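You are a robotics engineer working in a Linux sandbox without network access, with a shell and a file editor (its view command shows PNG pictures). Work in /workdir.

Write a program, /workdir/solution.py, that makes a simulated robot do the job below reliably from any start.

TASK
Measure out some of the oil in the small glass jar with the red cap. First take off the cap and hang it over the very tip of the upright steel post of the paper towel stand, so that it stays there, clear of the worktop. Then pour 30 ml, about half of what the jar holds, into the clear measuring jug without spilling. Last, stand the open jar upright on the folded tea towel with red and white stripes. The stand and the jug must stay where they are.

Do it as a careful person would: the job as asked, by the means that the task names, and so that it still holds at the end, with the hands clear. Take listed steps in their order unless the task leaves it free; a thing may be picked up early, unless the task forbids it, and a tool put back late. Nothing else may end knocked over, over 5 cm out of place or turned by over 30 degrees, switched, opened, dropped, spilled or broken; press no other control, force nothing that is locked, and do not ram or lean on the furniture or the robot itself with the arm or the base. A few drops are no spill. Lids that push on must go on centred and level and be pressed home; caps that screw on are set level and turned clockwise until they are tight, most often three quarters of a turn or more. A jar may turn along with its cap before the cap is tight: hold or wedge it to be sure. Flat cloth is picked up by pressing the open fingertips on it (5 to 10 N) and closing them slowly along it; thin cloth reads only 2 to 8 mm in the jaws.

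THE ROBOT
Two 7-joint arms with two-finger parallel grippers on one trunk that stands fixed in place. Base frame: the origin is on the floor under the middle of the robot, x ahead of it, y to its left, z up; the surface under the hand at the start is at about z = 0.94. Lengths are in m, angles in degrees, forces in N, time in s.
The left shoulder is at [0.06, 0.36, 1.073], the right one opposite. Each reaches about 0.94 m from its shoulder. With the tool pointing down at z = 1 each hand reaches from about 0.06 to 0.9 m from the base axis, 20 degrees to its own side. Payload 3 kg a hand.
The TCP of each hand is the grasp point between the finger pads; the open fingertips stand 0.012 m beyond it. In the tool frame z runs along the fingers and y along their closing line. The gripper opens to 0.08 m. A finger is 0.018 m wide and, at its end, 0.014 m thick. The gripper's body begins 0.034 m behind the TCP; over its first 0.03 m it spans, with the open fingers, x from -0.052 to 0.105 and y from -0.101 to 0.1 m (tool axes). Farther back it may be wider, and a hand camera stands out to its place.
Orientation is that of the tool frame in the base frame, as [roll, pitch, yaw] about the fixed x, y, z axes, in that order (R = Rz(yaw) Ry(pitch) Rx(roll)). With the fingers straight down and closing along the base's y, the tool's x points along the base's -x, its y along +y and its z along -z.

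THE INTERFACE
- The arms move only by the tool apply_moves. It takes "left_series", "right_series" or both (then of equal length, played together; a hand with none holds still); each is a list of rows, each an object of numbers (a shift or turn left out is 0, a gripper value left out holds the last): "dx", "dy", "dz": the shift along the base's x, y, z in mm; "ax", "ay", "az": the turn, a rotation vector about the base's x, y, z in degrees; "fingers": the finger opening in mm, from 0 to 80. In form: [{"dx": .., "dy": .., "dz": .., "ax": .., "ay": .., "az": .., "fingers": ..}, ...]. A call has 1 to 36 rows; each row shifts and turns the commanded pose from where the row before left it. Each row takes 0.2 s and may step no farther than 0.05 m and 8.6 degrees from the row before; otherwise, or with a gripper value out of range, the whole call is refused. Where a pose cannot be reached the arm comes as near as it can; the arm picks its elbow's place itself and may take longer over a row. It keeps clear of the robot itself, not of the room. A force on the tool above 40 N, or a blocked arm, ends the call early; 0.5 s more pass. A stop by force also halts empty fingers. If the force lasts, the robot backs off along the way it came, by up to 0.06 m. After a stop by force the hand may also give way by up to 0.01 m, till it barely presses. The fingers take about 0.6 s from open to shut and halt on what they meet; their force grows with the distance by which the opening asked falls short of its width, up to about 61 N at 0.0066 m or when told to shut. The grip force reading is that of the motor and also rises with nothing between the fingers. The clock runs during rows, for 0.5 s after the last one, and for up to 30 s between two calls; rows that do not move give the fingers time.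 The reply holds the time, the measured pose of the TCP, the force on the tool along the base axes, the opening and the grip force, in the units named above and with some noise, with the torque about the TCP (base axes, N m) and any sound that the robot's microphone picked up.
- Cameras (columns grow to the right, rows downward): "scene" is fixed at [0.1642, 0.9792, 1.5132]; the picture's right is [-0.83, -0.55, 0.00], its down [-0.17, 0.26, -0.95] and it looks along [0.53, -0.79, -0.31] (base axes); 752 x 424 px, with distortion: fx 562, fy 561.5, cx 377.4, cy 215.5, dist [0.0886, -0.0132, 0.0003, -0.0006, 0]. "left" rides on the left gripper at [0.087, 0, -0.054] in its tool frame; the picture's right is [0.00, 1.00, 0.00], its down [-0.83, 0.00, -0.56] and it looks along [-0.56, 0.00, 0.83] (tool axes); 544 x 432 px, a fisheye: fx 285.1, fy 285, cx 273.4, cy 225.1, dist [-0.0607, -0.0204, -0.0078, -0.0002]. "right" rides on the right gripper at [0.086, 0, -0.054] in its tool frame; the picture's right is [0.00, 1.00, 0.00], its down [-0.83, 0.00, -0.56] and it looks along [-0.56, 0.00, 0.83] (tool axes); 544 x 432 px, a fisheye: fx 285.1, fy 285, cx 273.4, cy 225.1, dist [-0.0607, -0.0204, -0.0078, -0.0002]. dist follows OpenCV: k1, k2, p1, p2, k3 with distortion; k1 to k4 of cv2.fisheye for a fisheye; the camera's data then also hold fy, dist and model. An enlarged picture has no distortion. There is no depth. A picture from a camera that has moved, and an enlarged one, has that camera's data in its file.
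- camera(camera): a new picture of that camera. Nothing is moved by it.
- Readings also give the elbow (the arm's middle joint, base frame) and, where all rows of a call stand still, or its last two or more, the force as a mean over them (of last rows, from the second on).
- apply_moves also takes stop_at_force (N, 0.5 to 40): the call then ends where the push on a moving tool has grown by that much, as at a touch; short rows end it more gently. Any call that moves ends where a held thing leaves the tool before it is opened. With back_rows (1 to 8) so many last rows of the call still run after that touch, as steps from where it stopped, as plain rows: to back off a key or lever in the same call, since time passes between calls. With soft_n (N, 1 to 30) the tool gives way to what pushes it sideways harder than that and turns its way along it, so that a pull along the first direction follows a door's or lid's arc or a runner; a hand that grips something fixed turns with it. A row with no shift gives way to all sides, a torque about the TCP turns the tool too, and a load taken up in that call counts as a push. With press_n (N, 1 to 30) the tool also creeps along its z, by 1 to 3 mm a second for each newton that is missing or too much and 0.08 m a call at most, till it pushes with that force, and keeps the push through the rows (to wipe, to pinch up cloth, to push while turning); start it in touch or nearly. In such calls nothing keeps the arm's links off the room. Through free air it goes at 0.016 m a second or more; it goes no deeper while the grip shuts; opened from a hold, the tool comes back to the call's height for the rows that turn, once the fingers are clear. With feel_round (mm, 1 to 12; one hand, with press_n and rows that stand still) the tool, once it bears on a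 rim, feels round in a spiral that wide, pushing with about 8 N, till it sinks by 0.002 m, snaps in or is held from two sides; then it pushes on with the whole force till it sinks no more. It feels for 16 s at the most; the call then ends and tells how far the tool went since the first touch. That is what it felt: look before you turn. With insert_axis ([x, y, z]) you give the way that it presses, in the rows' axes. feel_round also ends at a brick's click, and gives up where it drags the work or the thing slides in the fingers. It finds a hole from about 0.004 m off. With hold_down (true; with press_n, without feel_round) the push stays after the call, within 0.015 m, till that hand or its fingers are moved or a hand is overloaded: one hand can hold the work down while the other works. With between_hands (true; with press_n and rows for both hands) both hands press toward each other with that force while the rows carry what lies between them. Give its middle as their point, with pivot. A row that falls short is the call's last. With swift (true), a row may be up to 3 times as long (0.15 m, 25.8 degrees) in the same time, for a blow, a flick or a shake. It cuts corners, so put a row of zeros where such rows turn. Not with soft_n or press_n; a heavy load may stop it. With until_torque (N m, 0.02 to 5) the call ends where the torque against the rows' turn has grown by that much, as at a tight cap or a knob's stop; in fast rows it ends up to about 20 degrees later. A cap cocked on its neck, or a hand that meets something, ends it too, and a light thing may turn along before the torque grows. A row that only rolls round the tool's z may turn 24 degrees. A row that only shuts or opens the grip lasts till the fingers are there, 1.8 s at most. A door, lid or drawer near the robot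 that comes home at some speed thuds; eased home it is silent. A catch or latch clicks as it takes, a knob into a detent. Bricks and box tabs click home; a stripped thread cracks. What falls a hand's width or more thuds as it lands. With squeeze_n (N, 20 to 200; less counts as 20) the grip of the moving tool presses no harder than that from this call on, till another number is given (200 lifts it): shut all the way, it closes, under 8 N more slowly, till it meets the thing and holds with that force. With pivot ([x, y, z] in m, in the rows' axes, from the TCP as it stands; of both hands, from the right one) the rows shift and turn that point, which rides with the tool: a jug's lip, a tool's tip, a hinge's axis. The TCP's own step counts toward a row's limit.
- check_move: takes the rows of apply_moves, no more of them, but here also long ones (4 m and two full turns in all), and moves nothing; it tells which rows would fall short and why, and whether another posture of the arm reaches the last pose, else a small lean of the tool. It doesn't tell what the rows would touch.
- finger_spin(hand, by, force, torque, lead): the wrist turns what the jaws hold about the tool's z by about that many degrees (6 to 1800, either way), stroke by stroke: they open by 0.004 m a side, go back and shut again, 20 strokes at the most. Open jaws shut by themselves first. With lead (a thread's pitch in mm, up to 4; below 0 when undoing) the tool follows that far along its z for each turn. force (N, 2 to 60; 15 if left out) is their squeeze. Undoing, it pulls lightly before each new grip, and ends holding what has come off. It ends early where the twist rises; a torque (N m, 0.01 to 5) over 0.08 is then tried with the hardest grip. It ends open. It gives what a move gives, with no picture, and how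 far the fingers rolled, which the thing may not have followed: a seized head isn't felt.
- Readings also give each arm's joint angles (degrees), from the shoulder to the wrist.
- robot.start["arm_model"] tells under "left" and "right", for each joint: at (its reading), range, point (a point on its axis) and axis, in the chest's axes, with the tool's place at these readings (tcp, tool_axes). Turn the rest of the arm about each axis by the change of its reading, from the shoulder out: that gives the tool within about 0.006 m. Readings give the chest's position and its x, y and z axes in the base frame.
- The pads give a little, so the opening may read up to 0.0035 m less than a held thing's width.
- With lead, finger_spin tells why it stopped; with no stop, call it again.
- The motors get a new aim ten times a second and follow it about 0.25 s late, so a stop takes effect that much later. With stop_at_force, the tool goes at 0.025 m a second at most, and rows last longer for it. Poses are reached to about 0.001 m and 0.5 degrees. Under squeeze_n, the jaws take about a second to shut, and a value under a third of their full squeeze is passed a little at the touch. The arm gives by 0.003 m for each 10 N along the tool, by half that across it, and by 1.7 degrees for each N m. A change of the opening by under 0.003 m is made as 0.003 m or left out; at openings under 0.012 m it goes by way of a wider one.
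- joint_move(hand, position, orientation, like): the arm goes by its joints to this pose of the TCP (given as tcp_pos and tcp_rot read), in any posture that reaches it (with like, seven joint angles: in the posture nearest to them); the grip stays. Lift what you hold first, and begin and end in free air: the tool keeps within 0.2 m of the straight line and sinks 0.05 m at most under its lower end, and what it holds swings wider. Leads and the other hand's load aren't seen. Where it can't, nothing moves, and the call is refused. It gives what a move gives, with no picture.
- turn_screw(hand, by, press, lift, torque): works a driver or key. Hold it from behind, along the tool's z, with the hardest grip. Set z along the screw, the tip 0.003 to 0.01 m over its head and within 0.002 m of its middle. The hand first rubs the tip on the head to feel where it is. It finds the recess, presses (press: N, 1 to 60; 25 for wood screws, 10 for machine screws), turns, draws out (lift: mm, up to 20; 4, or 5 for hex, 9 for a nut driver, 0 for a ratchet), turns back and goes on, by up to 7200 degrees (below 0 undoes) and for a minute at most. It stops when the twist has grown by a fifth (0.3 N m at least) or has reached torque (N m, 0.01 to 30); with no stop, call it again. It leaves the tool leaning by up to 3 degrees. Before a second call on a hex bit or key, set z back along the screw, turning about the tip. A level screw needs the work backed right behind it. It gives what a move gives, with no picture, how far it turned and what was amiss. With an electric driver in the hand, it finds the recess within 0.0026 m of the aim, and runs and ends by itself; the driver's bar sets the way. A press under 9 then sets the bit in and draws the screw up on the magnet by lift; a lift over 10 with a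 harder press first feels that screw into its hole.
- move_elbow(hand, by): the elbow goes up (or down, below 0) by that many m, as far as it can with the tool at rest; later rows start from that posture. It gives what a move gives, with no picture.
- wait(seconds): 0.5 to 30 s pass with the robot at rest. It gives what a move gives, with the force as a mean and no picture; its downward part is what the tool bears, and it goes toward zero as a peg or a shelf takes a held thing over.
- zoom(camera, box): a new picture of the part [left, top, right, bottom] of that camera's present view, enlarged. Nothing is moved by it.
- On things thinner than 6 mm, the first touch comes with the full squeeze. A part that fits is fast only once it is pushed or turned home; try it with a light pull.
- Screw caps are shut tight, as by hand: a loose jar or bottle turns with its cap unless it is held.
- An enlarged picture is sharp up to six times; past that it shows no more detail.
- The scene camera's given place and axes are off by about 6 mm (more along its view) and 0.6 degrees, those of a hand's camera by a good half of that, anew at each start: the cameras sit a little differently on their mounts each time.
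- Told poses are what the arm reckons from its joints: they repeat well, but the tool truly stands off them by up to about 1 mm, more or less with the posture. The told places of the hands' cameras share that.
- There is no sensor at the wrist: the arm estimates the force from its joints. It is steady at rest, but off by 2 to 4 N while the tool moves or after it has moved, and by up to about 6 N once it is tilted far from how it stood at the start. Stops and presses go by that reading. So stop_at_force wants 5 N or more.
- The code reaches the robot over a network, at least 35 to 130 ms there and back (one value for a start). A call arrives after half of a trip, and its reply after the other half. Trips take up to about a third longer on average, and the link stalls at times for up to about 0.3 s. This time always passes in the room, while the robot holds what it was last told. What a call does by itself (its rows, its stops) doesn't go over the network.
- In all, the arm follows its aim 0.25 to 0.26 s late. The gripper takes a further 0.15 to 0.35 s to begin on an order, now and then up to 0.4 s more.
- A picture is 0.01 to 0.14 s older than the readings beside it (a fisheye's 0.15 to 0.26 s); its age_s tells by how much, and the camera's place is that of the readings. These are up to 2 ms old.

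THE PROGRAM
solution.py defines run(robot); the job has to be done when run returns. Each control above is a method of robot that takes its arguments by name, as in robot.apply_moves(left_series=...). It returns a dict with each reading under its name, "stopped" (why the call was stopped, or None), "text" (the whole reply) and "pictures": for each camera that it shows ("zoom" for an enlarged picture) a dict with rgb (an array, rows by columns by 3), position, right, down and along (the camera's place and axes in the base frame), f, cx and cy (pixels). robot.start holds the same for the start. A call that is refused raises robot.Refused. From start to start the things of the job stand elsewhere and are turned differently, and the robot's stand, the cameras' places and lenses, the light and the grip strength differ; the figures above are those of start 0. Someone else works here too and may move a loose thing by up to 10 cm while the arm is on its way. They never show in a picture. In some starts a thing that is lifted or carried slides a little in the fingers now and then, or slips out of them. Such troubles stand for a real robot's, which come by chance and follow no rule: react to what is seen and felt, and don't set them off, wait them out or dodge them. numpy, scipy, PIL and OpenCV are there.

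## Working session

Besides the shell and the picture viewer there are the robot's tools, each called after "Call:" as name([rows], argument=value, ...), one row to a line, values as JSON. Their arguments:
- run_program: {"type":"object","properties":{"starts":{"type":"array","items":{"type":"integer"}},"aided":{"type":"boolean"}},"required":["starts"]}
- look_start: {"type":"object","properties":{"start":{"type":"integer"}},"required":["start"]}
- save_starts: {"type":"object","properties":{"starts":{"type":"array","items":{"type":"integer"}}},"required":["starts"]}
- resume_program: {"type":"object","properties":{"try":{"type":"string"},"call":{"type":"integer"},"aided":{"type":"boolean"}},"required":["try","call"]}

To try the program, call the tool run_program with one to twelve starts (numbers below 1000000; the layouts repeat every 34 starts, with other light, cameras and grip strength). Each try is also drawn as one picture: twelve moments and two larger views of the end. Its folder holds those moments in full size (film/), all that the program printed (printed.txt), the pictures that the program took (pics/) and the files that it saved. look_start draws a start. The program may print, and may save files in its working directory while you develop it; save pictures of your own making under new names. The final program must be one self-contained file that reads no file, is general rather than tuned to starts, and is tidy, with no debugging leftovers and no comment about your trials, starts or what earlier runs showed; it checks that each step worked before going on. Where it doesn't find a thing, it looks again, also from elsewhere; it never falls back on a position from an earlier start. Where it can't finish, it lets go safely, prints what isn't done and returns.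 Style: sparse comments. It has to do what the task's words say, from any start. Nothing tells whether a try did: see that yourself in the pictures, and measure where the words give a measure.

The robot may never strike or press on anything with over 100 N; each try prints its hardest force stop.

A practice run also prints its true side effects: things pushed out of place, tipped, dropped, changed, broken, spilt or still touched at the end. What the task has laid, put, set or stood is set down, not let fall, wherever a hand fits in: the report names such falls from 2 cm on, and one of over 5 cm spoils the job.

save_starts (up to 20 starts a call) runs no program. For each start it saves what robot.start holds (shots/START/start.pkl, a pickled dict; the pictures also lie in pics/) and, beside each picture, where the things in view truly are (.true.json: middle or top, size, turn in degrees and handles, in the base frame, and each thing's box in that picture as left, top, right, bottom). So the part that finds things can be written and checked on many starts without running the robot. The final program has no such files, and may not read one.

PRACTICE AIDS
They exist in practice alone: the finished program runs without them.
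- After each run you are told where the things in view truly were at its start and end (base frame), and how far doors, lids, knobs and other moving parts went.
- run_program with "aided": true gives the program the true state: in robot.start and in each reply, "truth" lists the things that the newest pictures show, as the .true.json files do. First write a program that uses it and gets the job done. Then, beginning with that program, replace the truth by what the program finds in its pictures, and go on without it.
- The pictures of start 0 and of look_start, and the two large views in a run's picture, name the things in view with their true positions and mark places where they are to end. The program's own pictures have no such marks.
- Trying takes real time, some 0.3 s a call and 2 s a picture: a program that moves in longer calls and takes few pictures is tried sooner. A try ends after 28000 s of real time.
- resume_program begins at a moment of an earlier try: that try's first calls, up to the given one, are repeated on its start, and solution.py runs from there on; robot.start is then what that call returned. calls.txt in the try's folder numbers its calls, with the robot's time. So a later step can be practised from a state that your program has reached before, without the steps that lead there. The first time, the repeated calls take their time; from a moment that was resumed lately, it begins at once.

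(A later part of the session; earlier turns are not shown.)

```bash
cd /workdir && cat src/d_plan.py src/e_rig.py
```

```text
# ---------------------------------------------------------------- planning

WORKTOP = 0.94
# The island's furniture, from the worktop's front corner: x range, y range, top.
FURNITURE = np.array([[0.495, 1.10, -3.0, 0.105, 1.14],     # raised bar
                      [0.055, 0.39, -0.84, -0.39, 1.08],    # dish rack
                      [0.000, 0.50, -3.0, -0.84, 1.35]])    # pots and tap
MAST = (-0.05, 0.0, 0.045, 1.7)
LEAST_ROOM = 0.008
GOOD_ROOM = 0.04
LEAST_UPRIGHT = np.cos(np.radians(35))
ELBOW_UP = np.radians([15, -15, 0])


class Planner:
    """Chooses postures and paths that keep clear of the room and of the other arm."""

    def __init__(self, start):
        self.arms = {hand: Arm(start, hand) for hand in OTHER}
        self.q = {hand: np.radians(start[hand + "_joint angles"]) for hand in OTHER}
        self.load = {hand: np.zeros((0, 4)) for hand in OTHER}
        self.island = None
        self.columns = {"mast": [MAST]}      # name: rows of x, y, radius, top
        self.random = np.random.default_rng(1)

    def balls(self, hand, q):
        arm, load = self.arms[hand], self.load[hand]
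        tcp, axes = arm.pose(q)
        held = tcp[:, None] + np.einsum("nij,sj->nsi", axes, load[:, :3])
        return np.hstack([arm.balls(q), held]), np.r_[arm.radii, load[:, 3]]

    def room(self, hand, q, meeting=()):
        """The least clearance of each posture. What is named in meeting may touch fingers and load."""
        arm = self.arms[hand]
        at, radii = self.balls(hand, q)
        body = slice(0, len(arm.radii) - 4)
        z = at[..., 2]

        def least(name, distance):
            return (distance - radii)[:, body if name in meeting else slice(None)].min(1)

        def outside(*excess):
            excess = np.stack(excess)
            return np.linalg.norm(np.maximum(excess, 0), axis=0) + np.minimum(excess.max(0), 0)

        found = [least("worktop", z - WORKTOP)]
        if self.island is not None:
            x, y = np.moveaxis((at - self.island[0]) @ self.island[1], -1, 0)[:2]
            found += [least("furniture", outside(np.maximum(x0 - x, x - x1), np.maximum(y0 - y, y - y1), z - top))
                      for x0, x1, y0, y1, top in FURNITURE]
        for name, columns in self.columns.items():
            found += [least(name, outside(np.hypot(at[..., 0] - x, at[..., 1] - y) - radius, z - top))
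                      for x, y, radius, top in columns]
        if "alone" not in meeting:
            others, other_radii = self.balls(OTHER[hand], self.q[OTHER[hand]])
            if "hand" in meeting:
                others, other_radii = others[:, body], other_radii[body]
            apart = distance.cdist(at.reshape(-1, 3), others[0]) - other_radii
            found.append(least("hand", apart.min(1).reshape(z.shape)))
        trunk = arm.shoulder - np.outer([0, 0.1, 0.2], UP)
        far = np.r_[arm.ball_link, np.full(len(self.load[hand]), 7)] >= 6
        own = np.concatenate([at[:, :3], np.broadcast_to(trunk, (len(at), 3, 3))], axis=1)
        apart = np.linalg.norm(at[:, far, None] - own[:, None], axis=-1) - radii[far, None] - 0.075
        return np.min(found + [apart.min((1, 2))], axis=0)

    def seeds(self, hand, count):
        arm = self.arms[hand]
        spread = self.random.uniform(-1, 1, (count, 7)) * np.radians([70, 45, 70, 45, 120, 50, 150])
        return np.vstack([self.q[hand], spread + np.radians([20, 0, 0, 90, 0, 60, -45])]).clip(*arm.limits)

    def choose(self, hand, options, meeting=(), seeds=24):
        """Of (penalty, poses) options, the best one and the posture to begin its straight moves in."""
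        arm, best = self.arms[hand], None
        for index in sorted(range(len(options)), key=lambda i: options[i][0]):
            penalty, poses = options[index]
            if best is not None and penalty >= best[0]:
                break
            if max(np.linalg.norm(p - arm.shoulder) for p, _ in poses) > 0.945:
                continue
            q, good = arm.solve(poses[-1], self.seeds(hand, seeds), steps=40)
            q = q[good & (q[:, 3] > np.radians(36))]
            if len(q):
                q = q[self.room(hand, q, meeting) > LEAST_ROOM]
            if not len(q):
                continue
            path, good = arm.follow(q, poses[-2::-1])
            room = self.room(hand, path.reshape(-1, 7), meeting).reshape(path.shape[:2]).min(1)
            good &= (room > LEAST_ROOM) & (path[..., 3].min(1) > np.radians(36))
            cost = (penalty + 3 * np.maximum(0, 1 - room / GOOD_ROOM) ** 2
                    + 2 * np.maximum(0, 1 - arm.slack(path).min(1) / 0.3) ** 2
                    + 0.15 * np.linalg.norm(path[:, -1] - self.q[hand], axis=1)
                    + 0.25 * np.square(path[:, -1, :3] - ELBOW_UP).sum(1))
            for i in np.flatnonzero(good):
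                if best is None or cost[i] < best[0]:
                    best = (cost[i], index, path[i, -1], room[i])
        return best

    def route(self, hand, goal, upright=None):
        """Postures that lead to the goal by straight moves of the joints, with a load's axis kept upright."""
        ends = np.array([self.q[hand], goal])
        at_ends = self.room(hand, ends) - 0.004

        def free(a, b, margin):
            q = np.linspace(a, b, int(np.abs(b - a).max() / 0.04) + 2)
            if upright is not None and (self.arms[hand].pose(q)[1] @ upright)[:, 2].min() < LEAST_UPRIGHT:
                return False
            need = (at_ends + 0.04 * np.abs(q[:, None] - ends).max(-1)).min(1)
            return (self.room(hand, q) >= np.minimum(margin, need)).all()

        for margin, count in ((0.04, 0), (0.04, 8), (0.025, 20), (0.012, 40)):
            vias = self.vias(hand, ends, upright, count)
            nodes = np.vstack([ends, vias[self.room(hand, vias) > margin]]) if len(vias) else ends
            lengths, checked = distance.cdist(nodes, nodes) + 0.5, set()
            while len(checked) < 300:
                before = csgraph.dijkstra(lengths, indices=0, return_predecessors=True)[1]
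                if before[1] < 0:
                    break
                path = [1]
                while path[0]:
                    path.insert(0, before[path[0]])
                for edge in set(zip(path, path[1:])) - checked:
                    checked.add(edge)
                    if not free(*nodes[list(edge)], margin):
                        lengths[edge] = 0
                        break
                else:
                    return list(nodes[path[1:]])
        return None

    def vias(self, hand, ends, upright, count):
        """Postures between two others, with the hand drawn up and back."""
        arm, found = self.arms[hand], [np.zeros((0, 7))]
        for q in np.repeat(np.linspace(*ends, 5), count, axis=0):
            tcp, axes = (x[0] for x in arm.pose(q))
            if upright is not None:
                axes = righting(axes @ upright) @ axes
            up, back, inward = self.random.uniform(0, 1, 3) ** 2
            tcp = tcp + 0.2 * up * UP - 0.1 * back * axes[:, 2] + 0.25 * inward * (arm.shoulder - tcp)
            pose = tcp + self.random.normal(0, 0.02, 3), turn(UP, self.random.normal(0, 12)) @ axes
            q, good = arm.solve(pose, q + self.random.normal(0, 0.15, (2, 7)), steps=20)
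            found.append(q[good][:1])
        return np.vstack(found)
# ---------------------------------------------------------------- driving

ROW_KEYS = ("dx", "dy", "dz", "ax", "ay", "az")


class Rig(Planner):
    """The robot itself, with the poses it was last told."""

    def __init__(self, robot):
        super().__init__(robot.start)
        self.robot, self.reading, self.at_rest = robot, robot.start, True
        self.told = {hand: self.pose(hand) for hand in OTHER}
        self.missed = {}
        self.upright = {hand: None for hand in OTHER}
        self.lens = {hand: robot.start["pictures"][hand] for hand in OTHER}
        self.lens_pose = dict(self.told)
        self.lens_shift = {hand: np.zeros(3) for hand in OTHER}

    def call(self, name, **arguments):
        try:
            reply = getattr(self.robot, name)(**arguments)
        except self.robot.Refused as refusal:
            raise Trouble(f"{name} was refused: {refusal}")
        if "left_tcp_pos" in reply:
            self.reading = reply
            for hand in OTHER:
                self.q[hand] = np.radians(reply[hand + "_joint angles"])
                self.missed[hand] = gap(self.told[hand], self.pose(hand))
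                if self.missed[hand][0] > 0.0014 or self.missed[hand][1] > 1:
                    self.told[hand] = self.pose(hand)
        self.at_rest = name in ("wait", "camera", "zoom")
        return reply

    def pose(self, hand):
        angles = self.reading[hand + "_tcp_rot"]
        return np.array(self.reading[hand + "_tcp_pos"]), Rotation.from_euler("xyz", angles, True).as_matrix()

    def width(self, hand):
        return self.reading[hand + "_grip_width"]

    def play(self, hand, poses, **options):
        """One row to each pose. Tells why the rows were stopped, if they were."""
        for first in range(0, len(poses), 36):
            rows = []
            for pose in poses[first:first + 36]:
                last, self.told[hand] = self.told[hand], pose
                twist = Rotation.from_matrix(pose[1] @ last[1].T).as_rotvec()
                rows.append(dict(zip(ROW_KEYS, map(float, np.r_[1000 * (pose[0] - last[0]), np.degrees(twist)]))))
            stopped = self.call("apply_moves", **{hand + "_series": rows}, **options)["stopped"]
            if stopped or self.missed[hand][0] > 0.008 or self.missed[hand][1] > 5:
                self.told[hand] = self.pose(hand)
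                return stopped or "the pose was not reached"
        return None

    def slide(self, hand, pose, step=0.02, swing=6, **options):
        """An eased straight move that must get through."""
        distance, angle = gap(self.told[hand], pose)
        ticks = np.linspace(0, 1, int(1.5 * max(distance / step, angle / swing)) + 2)[1:]
        stopped = self.play(hand, [between(self.told[hand], pose, t * t * (3 - 2 * t)) for t in ticks], **options)
        if stopped:
            raise Trouble(f"the {hand} hand was stopped: {stopped}")

    def feel(self, hand, shift, force, step=0.002):
        """A slow straight move. Tells whether it met that force."""
        place, axes = self.told[hand]
        ticks = np.linspace(0, 1, int(np.linalg.norm(shift) / step) + 2)[1:]
        return self.play(hand, [(place + t * shift, axes) for t in ticks], stop_at_force=force) is not None

    def grip(self, hand, millimetres, squeeze=200):
        self.call("apply_moves", **{hand + "_series": [{"fingers": millimetres}, {}, {}, {}]}, squeeze_n=squeeze)
        return self.width(hand)

    def travel(self, hand, goal):
        """Go to a posture by short moves of the joints. False if the arm took another on the way."""
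        if np.abs(goal - self.q[hand]).max() < 0.03:
            return True
        route = self.route(hand, goal, self.upright[hand])
        if route is None:
            raise Trouble(f"no free way for the {hand} arm")
        for last, via in zip([self.q[hand]] + route, route):
            for q in np.linspace(last, via, int(np.abs(via - last).max() / 0.9) + 2)[1:]:
                place, axes = self.told[hand] = tuple(x[0] for x in self.arms[hand].pose(q))
                with warnings.catch_warnings():
                    warnings.simplefilter("ignore")
                    angles = Rotation.from_matrix(axes).as_euler("xyz", degrees=True)
                stopped = self.call("joint_move", hand=hand, position=place.tolist(), orientation=angles.tolist(),
                                    like=np.degrees(q).tolist())["stopped"]
                if stopped:
                    raise Trouble(f"the {hand} arm was stopped: {stopped}")
                if np.abs(self.q[hand] - q).max() > 0.2:
                    return False
        return True

    def reach(self, hand, options, meeting=()):
        """Go to the first pose of the best (penalty, poses) option and return its poses."""
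        for _ in range(4):
            best = self.choose(hand, options, meeting) or self.choose(hand, options, meeting, seeds=90)
            if best is None:
                break
            if self.travel(hand, best[2]):
                poses = options[best[1]][1]
                if np.any(np.array(gap(self.told[hand], poses[0])) > (0.001, 0.5)):
                    self.slide(hand, poses[0])
                return poses
        raise Trouble(f"the {hand} hand cannot reach its work")

    def view(self, hand):
        """The hand camera as it stands now, with the pixels of its first picture."""
        (place, axes), (first_place, first_axes) = self.pose(hand), self.lens_pose[hand]
        view = dict(self.lens[hand])
        for key in ("right", "down", "along"):
            view[key] = axes @ first_axes.T @ view[key]
        view["position"] = place + axes @ first_axes.T @ (view["position"] - first_place)
        return view

    def look(self, hand, at=None, size=0.0):
        """A picture from a hand, enlarged to show a ball of that size if one is given."""
        if not self.at_rest:
            self.call("wait", seconds=0.5)
        if at is None:
            picture = self.call("camera", camera=hand)["pictures"][hand]
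        else:
            view = self.view(hand)
            height, width = view["rgb"].shape[:2]
            half = np.clip(view["f"] * size / 2 / np.linalg.norm(at - view["position"]), 45, height / 2 - 1)
            u, v = np.clip(project(view, at), half, [width - half, height - half])
            box = [int(u - half), int(v - half), int(u + half), int(v + half)]
            picture = self.call("zoom", camera=hand, box=box)["pictures"]["zoom"]
        return self.framed(hand, picture)

    def framed(self, hand, picture):
        """The picture with its camera's true place, and the balls of the robot that may hide things in it."""
        balls = [self.balls(side, self.q[side]) for side in OTHER]
        return dict(picture, position=picture["position"] + self.pose(hand)[1] @ self.lens_shift[hand],
                    balls=(np.vstack([at[0] for at, _ in balls]), np.hstack([radii for _, radii in balls])))
```

```bash
cd /workdir && cat src/f_find.py
```

```text
# ---------------------------------------------------------------- finding things

JAR_RADIUS, JAR_HEIGHT, NECK_RADIUS, OIL_RADIUS = 0.023, 0.103, 0.0163, 0.0207
RING_RADIUS, RING_HEIGHT, BAND_HEIGHT, LABEL_HALF = 0.018, 0.0855, 0.0605, 70
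CAP_RADIUS, CAP_TOP, LOOSE_CAP_TOP = 0.0195, 0.106, 0.110
POST_HEIGHT, LOOP_RADIUS, WIRE_RADIUS, DISC_HEIGHT = 0.314, 0.012, 0.003, 0.007
JUG_HEIGHT, TOWEL_HEIGHT, TOWEL_HALF = 0.145, 0.014, np.array([0.083, 0.108])
# Upright shapes, placed by the middle of their top: top radius, bottom radius, height.
LOOSE_CAP = (CAP_RADIUS, CAP_RADIUS, 0.018)
SHUT_CAP = (CAP_RADIUS, CAP_RADIUS, 0.022)
DISC = (0.075, 0.075, 0.004)
JUG = (0.059, 0.044, JUG_HEIGHT)
JUG_FLOOR = (0.042, 0.042, 0.002)
OIL = (OIL_RADIUS, OIL_RADIUS, 0.064)
# The edge of the dark worktop, from its front corner.
WORKTOP_EDGE = np.array([[0, -0.6], [0, 0], [0.235, 0.35], [0.745, 0.35], [0.93, 0.13]])
LEVEL = np.eye(3)[:2]


def channels(picture):
    return np.moveaxis(cv2.GaussianBlur(picture["rgb"].astype(np.float32), (0, 0), 0.7), -1, 0)


def redness(picture):
    r, g, b = channels(picture)
    return np.clip(((r - g - 1.5 * np.maximum(g - b, 0)) / (r + g + 15) - 0.05) / 0.3, 0, 1)


def warmth(picture):
    r, _, b = channels(picture)
    return np.clip(((r - b) / (r + b + 20) - 0.15) / 0.2, 0, 1)


def yellowness(picture):
    _, g, b = channels(picture)
    return np.clip((g - b) / (g + b + 10), 0, 0.45)


def brightness(picture):
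    return np.log(channels(picture).mean(0) + 8)


def sideways(picture, place):
    return unit(np.cross(UP, picture["position"] - place))


def spread(centre, spans, step):
    """A grid of places that reaches from the centre as far as each span, either way."""
    ticks = [np.linspace(-1, 1, 2 * round(np.linalg.norm(span) / step) + 1) for span in spans]
    return centre + np.stack(np.meshgrid(*ticks), -1).reshape(-1, len(spans)) @ spans


def scores_of(score, places):
    return np.concatenate([score(part) for part in np.array_split(places, len(places) // 2000 + 1)])


def best_of(score, places):
    scores = scores_of(score, places)
    return places[scores.argmax()], scores.max()


def polish(score, start, moves):
    """The values near the start that score best, among those that the moves lead to."""
    simplex = np.vstack([np.zeros(len(moves)), np.eye(len(moves))])
    found = optimize.minimize(lambda v: -score((start + v @ moves)[None])[0], simplex[0], method="Nelder-Mead",
                              options={"initial_simplex": simplex, "xatol": 0.02, "fatol": 1e-3})
    return start + found.x @ moves, -found.fun


def locate(score, guess, spans, step):
    return polish(score, best_of(score, spread(guess, spans, step))[0], step * unit(spans))


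def outline(eye, tops, shape, count=40):
    """Points on the outline of a shape seen from the eye, their outward directions and their weights."""
    top_radius, low_radius, height = shape
    sight = eye - tops[:, None]
    spokes = heading(np.arange(count) * 360 / count)
    slope = (top_radius - low_radius) / height
    front = (sight * spokes).sum(-1) - top_radius > slope * sight[..., 2]
    along = np.cross(UP, spokes) * 2 * np.pi / count
    level = np.hypot(sight[..., 0], sight[..., 1])
    grazing = np.arccos(np.clip((top_radius + slope * sight[..., 2]) / (level + 1e-9), -1, 1))
    angles = np.arctan2(sight[..., 1], sight[..., 0]) + grazing * np.repeat([-1, 1], 8)
    sides = heading(np.degrees(angles))
    depth = np.tile(np.arange(0.5, 8), 2)[:, None] * height / 8
    parts = [(top_radius * spokes, top_radius * along, spokes + UP, front != (sight[..., 2] > 0)),
             (low_radius * spokes - height * UP, low_radius * along, spokes - UP, front != (sight[..., 2] < -height)),
             ((top_radius - slope * depth) * sides - depth * UP, UP * height / 8, sides, grazing > 0 * angles)]
    points, runs, outward = (np.hstack([np.broadcast_to(part[i], part[3].shape + (3,)) for part in parts])
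                             for i in range(3))
    across = np.cross(runs, unit(sight - points))
    length = np.linalg.norm(across, axis=-1) + 1e-12
    across *= (np.sign((across * outward).sum(-1)) / length)[..., None]
    return tops[:, None] + points, across, length * np.hstack([part[3] for part in parts])


def contrast(views, tops, shape, reach, limit=1.0, axis=UP):
    """How much more the images hold inside the shape's outline than outside it, for each top."""
    total, weights, upright = 0, 0, righting(axis)
    for picture, image in views:
        points, across, weight = outline(upright @ picture["position"], tops @ upright.T, shape)
        points, across = points @ upright, across @ upright
        step = sample(picture, points - reach * across, image) - sample(picture, points + reach * across, image)
        weight = weight / weight.sum(1, keepdims=True)
        total = total + (weight * np.nan_to_num(np.clip(step / limit, -1, 1))).sum(1)
        weights = weights + (weight * np.where(np.isnan(step), 0.4, 1)).sum(1)
    return total / weights


def find_island(pictures):
    """The worktop's front corner and axes, from its warm wooden edge."""
    points, normals = [], []
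    for a, b in zip(WORKTOP_EDGE, WORKTOP_EDGE[1:]):
        for share in np.arange(0.01, np.linalg.norm(b - a), 0.02):
            points.append([*(a + share * unit(b - a)), 0])
            normals.append(np.cross(UP, [*unit(b - a), 0]))
    views = [(picture, warmth(picture)) for picture in pictures]

    def score(places, yaw, reach):
        total = 0
        for (picture, image), side in itertools.product(views, (1, -1)):
            edge = places[:, None] + (points + side * reach * np.array(normals)) @ turn(UP, yaw).T
            total = total + side * np.nan_to_num(sample(picture, edge, image), nan=0.5).mean(1)
        return total / len(views)

    places = spread([0.3, 0, WORKTOP], [[0.4], [0.6]] * LEVEL, 0.02)
    (corner, _), yaw = max(((best_of(lambda p: score(p, yaw, 0.018), places), yaw) for yaw in range(-60, 61, 3)),
                           key=lambda found: found[0][1])
    found, fit = polish(lambda v: score(v[:, :3], v[0, 3], 0.008), np.r_[corner, yaw],
                        np.diag([0.01, 0.01, 0, 1])[[0, 1, 3]])
    return (found[:3] * [1, 1, 0], turn(UP, found[3])), fit


def on_worktop(island, places):
    x, y = np.moveaxis((places - island[0]) @ island[1], -1, 0)[:2]
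    return (x > -0.02) & (x < 0.85) & (y > -0.47) & (y < 0.37) & (y < 1.49 * x + 0.03) & ((x < 0.51) | (y > 0.09))


def worktop_places(island, height, step):
    places = spread(island[0] + island[1] @ [0.4, 0, WORKTOP + height], 0.6 * LEVEL, step)
    return places[on_worktop(island, places)]


def find_cap(pictures, places, shape, heights, reach=0.005):
    """The cap's middle and axis. Over one of the places, it stands at the first height or lies at the second."""
    views = [(picture, unhidden(picture, redness(picture))) for picture in pictures]

    def score(middles, axis, reach):
        return contrast(views, middles + axis * shape[2] / 2, shape, reach, axis=axis)

    found = []
    for axis in [UP, *heading(np.arange(0, 180, 30))]:
        middles = places + heights[axis is not UP] * UP
        red = sum(np.nan_to_num(sample(picture, middles[:, None], image)[:, 0]) for picture, image in views)
        middle, _ = best_of(lambda p: score(p, axis, 1.8 * reach), middles[np.argsort(-red)[:1500]])
        pose, fit = polish(lambda v: score(v[:, :3], turn(UP, v[0, 3]) @ axis, reach), np.r_[middle, 0],
                           np.diag([0.003, 0.003, 0, 8])[[0, 1, 3]])
        found.append(((pose[:3], turn(UP, pose[3]) @ axis), fit))
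    return max(found, key=lambda item: item[1])


def find_lie(picture, middle, axis):
    """The direction from the foot of the lying jar to its cap, from the edges of the oil."""
    views = [(picture, unhidden(picture, yellowness(picture)))]
    ways = heading(azimuth_of(axis) + np.ravel(np.arange(-24, 25, 2) + [[0], [180]]))
    return max(ways, key=lambda way: contrast(views, middle[None] - 0.025 * way, OIL, 0.003, 0.15, way)[0])


def find_stand(pictures, island):
    """The tip of the post, from the bright disc that it stands on."""
    views = [(picture, unhidden(picture, brightness(picture))) for picture in pictures]
    top, _ = best_of(lambda p: contrast(views, p, DISC, 0.007, 0.3), worktop_places(island, DISC_HEIGHT, 0.006))
    top, fit = polish(lambda p: contrast(views, p, DISC, 0.004, 0.5), top, 0.003 * LEVEL)
    return top + (POST_HEIGHT - DISC_HEIGHT) * UP, fit


def find_jug(pictures, places):
    """The middle of the clear jug's rim, and by how much that place beats all others."""
    views = [(picture, unhidden(picture, brightness(picture))) for picture in pictures]
    spokes = heading(np.arange(0, 360, 10))

    def score(tops):
        total = contrast(views, tops, JUG, 0.004, 0.12) + contrast(views, tops - 0.14 * UP, JUG_FLOOR, 0.004, 0.12)
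        for picture, image in views:
            inside, rim, outside = (sample(picture, tops[:, None] + r * spokes, image) for r in (0.053, 0.058, 0.063))
            line = np.clip([rim - (inside + outside) / 2, rim - np.maximum(outside, inside - 0.1)], -0.13, 0.13)
            total += np.nan_to_num(line).sum(0).mean(1) / 0.13 / len(views)
        return total / 4

    scores = scores_of(score, places)
    top, fit = polish(score, places[scores.argmax()], 0.002 * LEVEL)
    return top, fit - scores[np.linalg.norm(places - top, axis=1) > 0.04].max()


def find_handle(picture, jug):
    """The directions in which the handle may stand out from the jug: one if it shows clearly."""
    ways = heading(np.arange(0, 360, 4))[:, None]
    bar = jug - 0.018 * UP + np.linspace(0.068, 0.09, 8)[:, None] * ways
    image = unhidden(picture, brightness(picture))
    lanes = [sample(picture, bar + r * np.cross(UP, ways), image) for r in (-0.005, 0, 0.005, -0.017, 0.017)]
    ridge = np.nan_to_num(np.clip((np.min(lanes[:3], 0) - np.max(lanes[3:], 0)) / 0.25, -1, 1), nan=0.5).mean(1)
    return ways[ridge > 0.7 * ridge.max(), 0] if ridge.max() > 0.5 else ways[::6, 0]


def find_towel(pictures, island):
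    """The middle of the striped towel's top and its axes, and the share of it that shows."""
    step = 0.004
    grid = level_grid(island[0] + island[1] @ [0.4, 0, 0], 0.56, step, WORKTOP + 0.003)
    red = np.ma.masked_invalid([sample(p, grid, unhidden(p, redness(p))) for p in pictures]).max(0)
    cloth = cv2.morphologyEx(red.filled(0) * on_worktop(island, grid), cv2.MORPH_CLOSE, np.ones((9, 9)))
    votes = np.where(red.mask, 0, 2 * np.minimum(1.5 * cloth, 1) - 1)
    found = []
    for yaw in range(0, 180, 4):
        inside = (np.abs(level_grid([0, 0], 0.14, step, 0) @ turn(UP, yaw))[..., :2] < TOWEL_HALF).all(-1)
        fit = cv2.GaussianBlur(cv2.filter2D(votes, -1, inside / inside.sum()), (0, 0), 2)
        found.append((fit.max(), yaw, grid.reshape(-1, 3)[fit.argmax()]))
    fit, yaw, middle = max(found, key=lambda item: item[0])
    return (np.r_[middle[:2], WORKTOP + TOWEL_HEIGHT], turn(UP, yaw)), fit


def fit_cap(picture, guess, shape, spans):
    """The cap's top within the spans about the guess, and how well it shows."""
    views = [(picture, cv2.morphologyEx(redness(picture), cv2.MORPH_CLOSE, np.ones((5, 11))))]
    return locate(lambda p: (contrast(views, p, shape, 0.0008) + contrast(views, p, shape, 0.0025)) / 2,
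                  guess, spans, 0.0015)


def fit_ring(picture, foot):
    """Where the red ring under the neck puts the open jar's foot, and how well it shows."""
    red = cv2.GaussianBlur(redness(picture), (0, 0), 1)
    spokes, side = heading(np.arange(0, 360, 10)), sideways(picture, foot)
    across = unit(np.cross(np.cross(UP, spokes), picture["position"] - foot - RING_HEIGHT * UP))
    weight = 1.5 + spokes @ np.cross(side, UP)

    def score(feet):
        ring = feet[:, None] + RING_HEIGHT * UP + RING_RADIUS * spokes
        on, inside, outside = (np.nan_to_num(sample(picture, ring + r * across, red)) for r in (0, -0.0026, 0.0026))
        return (on - (inside + outside) / 2 - np.minimum(inside, outside) / 2) @ weight / weight.sum()

    return locate(score, foot, np.array([0.012 * side, 0.03 * UP]), 0.0005)


def fit_label(picture, foot):
    """Which way the label faces, where the red band along its top puts the jar's foot, and how much of it shows."""
    angles, facing = np.arange(-60, 61, 5), azimuth_of(picture["position"] - foot)
    feet = spread(foot, np.array([0.008 * sideways(picture, foot), 0.014 * UP]), 0.0005)
    red = redness(picture)
    white = np.clip(channels(picture).min(0) / np.quantile(picture["rgb"], 0.6), 0, 1)

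    def along(image, height):
        points = feet[:, None] + (BAND_HEIGHT + height) * UP + JAR_RADIUS * heading(facing + angles)
        return np.nan_to_num(sample(picture, points, image))

    band = ((along(red, -0.0015) + along(red, 0.0015)) / 2 * (1 - along(red, 0.0038) / 2)
            * along(white, -0.0038) * (1 - along(red, -0.0038)))
    turns = np.arange(-180, 180, 5)
    covered = np.abs((angles - turns[:, None] + 180) % 360 - 180) < LABEL_HALF
    scores = (band - 0.35) * np.cos(np.radians(angles)) @ covered.T
    best = scores.max(1).argmax()
    if scores.max() < 0.7:
        return facing + 180, foot, 0.0
    likely = turns[scores[best] > scores.max() - 1e-6]
    return facing + azimuth_of(heading(likely).sum(0)), feet[best], band[best].mean()


def fit_level(picture, foot, low, high):
    """The height of the oil above the jar's foot, seen from a little below, and how well it shows."""
    heights = np.arange(low - 0.004, high + 0.004, 0.0001)
    spokes = heading(azimuth_of(picture["position"] - foot) + np.arange(-45, 46, 2))
    points = foot + heights[:, None, None] * UP + OIL_RADIUS * spokes
    yellow = np.nan_to_num(sample(picture, points, yellowness(picture)))
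    below, above = (ndimage.uniform_filter1d(yellow, 21, 0, origin=origin) for origin in (10, -10))
    step = np.quantile(below - above, 0.6, axis=1)[40:-40]
    return heights[40 + step.argmax()], step.max()


def fit_post(pictures, guess):
    """The tip of the post, a loop of six-sided wire, and how well its edges show."""
    bend = np.radians(np.r_[np.zeros(7), np.arange(15, 180, 25), np.full(7, 180)])[:, None, None]
    drop = np.r_[np.arange(7), np.zeros(7), np.arange(7)[::-1]][:, None, None] * 0.007 + LOOP_RADIUS + WIRE_RADIUS
    round_wire = np.radians(np.arange(0, 360, 30))[:, None]
    ridge = np.arange(12) % 2 == 0
    images = [np.log(np.dstack(channels(picture)) + 12) for picture in pictures]

    def score(tips, yaw):
        radial, normal = np.cos(bend) * heading(yaw) + np.sin(bend) * UP, heading(yaw + 90)
        outward, run = np.cos(round_wire) * radial + np.sin(round_wire) * normal, np.cross(normal, radial)
        middle = LOOP_RADIUS * radial - drop * UP
        points = middle + WIRE_RADIUS * outward * np.where(ridge, 1, 0.87)[:, None]
        behind, total = points - middle[::-1], 0
        for picture, image in zip(pictures, images):
            sight = unit(picture["position"] - guess)
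            across = np.broadcast_to(unit(np.cross(run, sight)), points.shape)
            facing = (outward * np.cross(across, run)).sum(-1)
            shown = (behind @ sight > -2 * WIRE_RADIUS) | (np.abs(behind @ np.cross(UP, sight)) > 0.8 * WIRE_RADIUS)
            for used, weight in ((shown & ridge & (facing > -0.5), 1), (shown & ~ridge & (facing > 0.5), -0.5)):
                one, two = (sample(picture, tips[:, None] + points[used] + r * across[used], image)
                            for r in (-0.0004, 0.0004))
                total = total + weight * np.tanh(np.nan_to_num(np.abs(one - two).mean(-1)) / 0.25).mean(1)
        return total / len(pictures)

    tips = spread(guess, 0.015 * LEVEL, 0.0007)
    (tip, _), yaw = max(((best_of(lambda p: score(p, yaw), tips), yaw) for yaw in range(0, 180, 4)),
                        key=lambda found: found[0][1])
    found, fit = polish(lambda v: score(v[:, :3], v[0, 3]), np.r_[tip, yaw], np.diag([0.0005] * 3 + [2]))
    return found[:3], fit
```

```bash
cd /workdir && cat src/g_eyes.py
```

```text
# ---------------------------------------------------------------- looking

LENS = np.array([0.087, 0, -0.054])
LOOKOUT_HEIGHT = 1.38
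MOVED = 0.02


class Eyes(Rig):
    """Knows where the things stand, and looks at them again before they are used."""

    def facing(self, hand, place):
        return azimuth_of(place - self.arms[hand].shoulder)

    def look_over(self, hand, target, swing=0):
        """A wide picture of the target from high above the things."""
        options = []
        for elevation, aside in itertools.product((65, 50, 80, 38), (0, -20, 20, -45, 45)):
            azimuth = self.facing(hand, target) + swing + aside
            sight, axes = tool_axes(azimuth, elevation)[:, 2], tool_axes(azimuth, min(90, elevation + 25))
            eye = target + sight * (LOOKOUT_HEIGHT - target[2]) / sight[2]
            options.append((abs(elevation - 65) / 20 + abs(aside) / 30, [(eye - axes @ LENS, axes)]))
        self.reach(hand, options)
        return self.look(hand)

    def search(self, name, finder, least, pictures, hand, near):
        """What the finder makes of the pictures; more are taken from other places until it is sure."""
        for swing in (0, 40, -40, None):
            if pictures:
                found, fit = finder(pictures)
                if fit >= least:
                    return found
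            if swing is not None:
                pictures.append(self.look_over(hand, np.r_[near[:2], WORKTOP + 0.06], swing))
        raise Trouble(f"the {name} was not found")

    def find_jar(self, pictures, hand, near):
        self.cap = self.search("jar", lambda p: find_cap(p, self.island), 0.5, pictures, hand, near)
        self.columns["jar"] = [(*self.cap[:2], 0.025, self.cap[2])]

    def find_post(self, pictures, hand, near):
        self.tip = self.search("stand", lambda p: find_stand(p, self.island), 0.6, pictures, hand, near)
        self.columns["post"] = [(*self.tip[:2], 0.016, self.tip[2])]

    def find_jug(self, pictures, hand, near):
        self.jug = self.search("jug", lambda p: find_jug(p, self.island, self.tip), 0.5, pictures, hand, near)
        self.columns["jug"] = [(*self.jug[:2], 0.066, self.jug[2])] + [
            (*(self.jug + 0.082 * way)[:2], 0.022, self.jug[2] - 0.01) for way in find_handle(pictures[-1], self.jug)]

    def find_towel(self, pictures, hand, near):
        self.towel, self.towel_axes = self.search("towel", lambda p: find_towel(p, self.island), 0.55,
                                                  pictures, hand, near)

    def survey(self):
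        pictures = [self.framed(hand, self.robot.start["pictures"][hand]) for hand in OTHER]
        self.island = self.search("worktop", find_island, 0.45, pictures, "left", [0.55, 0.15])
        middle = self.island[0] + self.island[1] @ [0.3, 0, 0]
        self.find_post(pictures, "left", middle)
        jug, _ = find_jug(pictures, self.island, self.tip)
        pictures.append(self.look_over("left", jug - 0.07 * UP))
        self.find_jug(pictures, "left", middle)
        self.find_towel(pictures, "left", middle)
        self.find_jar(pictures, "right", middle)

    def see_cap(self, hand, guess, shape, spans, least=0.55):
        top, fit = fit_cap(self.look(hand, guess - 0.01 * UP, 0.1), guess, shape, np.array(spans))
        return top if fit >= least else None

    def centre_cap(self, hand, second):
        """Two views, a quarter turn apart, give both the cap's place and the camera's place on the hand."""
        first, tops = self.told[hand], []
        for pose in (first, second):
            if pose is second:
                self.slide(hand, pose)
            tops.append(self.see_cap(hand, self.cap, SHUT_CAP, 0.018 * np.eye(3), 0.7))
            if tops[-1] is None:
                return False
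        terms = np.vstack([np.c_[axes, -LEVEL.T] for _, axes in (first, second)])
        found = np.linalg.lstsq(terms, np.ravel((WORKTOP + CAP_TOP) * UP - np.array(tops)), rcond=None)[0]
        if np.linalg.norm(self.lens_shift[hand] + found[:3]) > 0.014:
            return False
        self.lens_shift[hand] += found[:3]
        self.cap = np.r_[found[3:], WORKTOP + CAP_TOP]
        return True

    def see_ring(self, hand, foot):
        """The open jar's foot. Only its height is taken from the picture; the jaws tell the rest."""
        for size in (0.14, 0.2):
            picture = self.look(hand, foot + 0.055 * UP, size)
            seen, fit = fit_ring(picture, foot)
            if fit > 0.45:
                return seen, picture
        raise Trouble("the jar's neck was not seen")

    def see_post(self, hand, poses):
        """Close views of the tip from these poses. False if it is not where it was."""
        pictures = []
        for pose in poses:
            self.slide(hand, pose)
            pictures.append(self.look(hand, self.tip - 0.025 * UP, 0.1))
        tip, fit = fit_post(pictures, self.tip)
        if fit > 0.6:
            self.tip = tip
        return fit > 0.6

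    def jug_stayed(self, hand):
        pictures = [self.look(hand)]
        jug, fit = find_jug(pictures, self.island, self.tip, self.jug, MOVED)
        return fit > 0.35 and fit > 0.8 * find_jug(pictures, self.island, self.tip, self.jug, 0.12)[1]

    def towel_stayed(self, hand):
        (middle, _), fit = find_towel([self.look(hand)], self.island)
        return fit > 0.25 and np.linalg.norm(middle - self.towel) < 1.5 * MOVED
```

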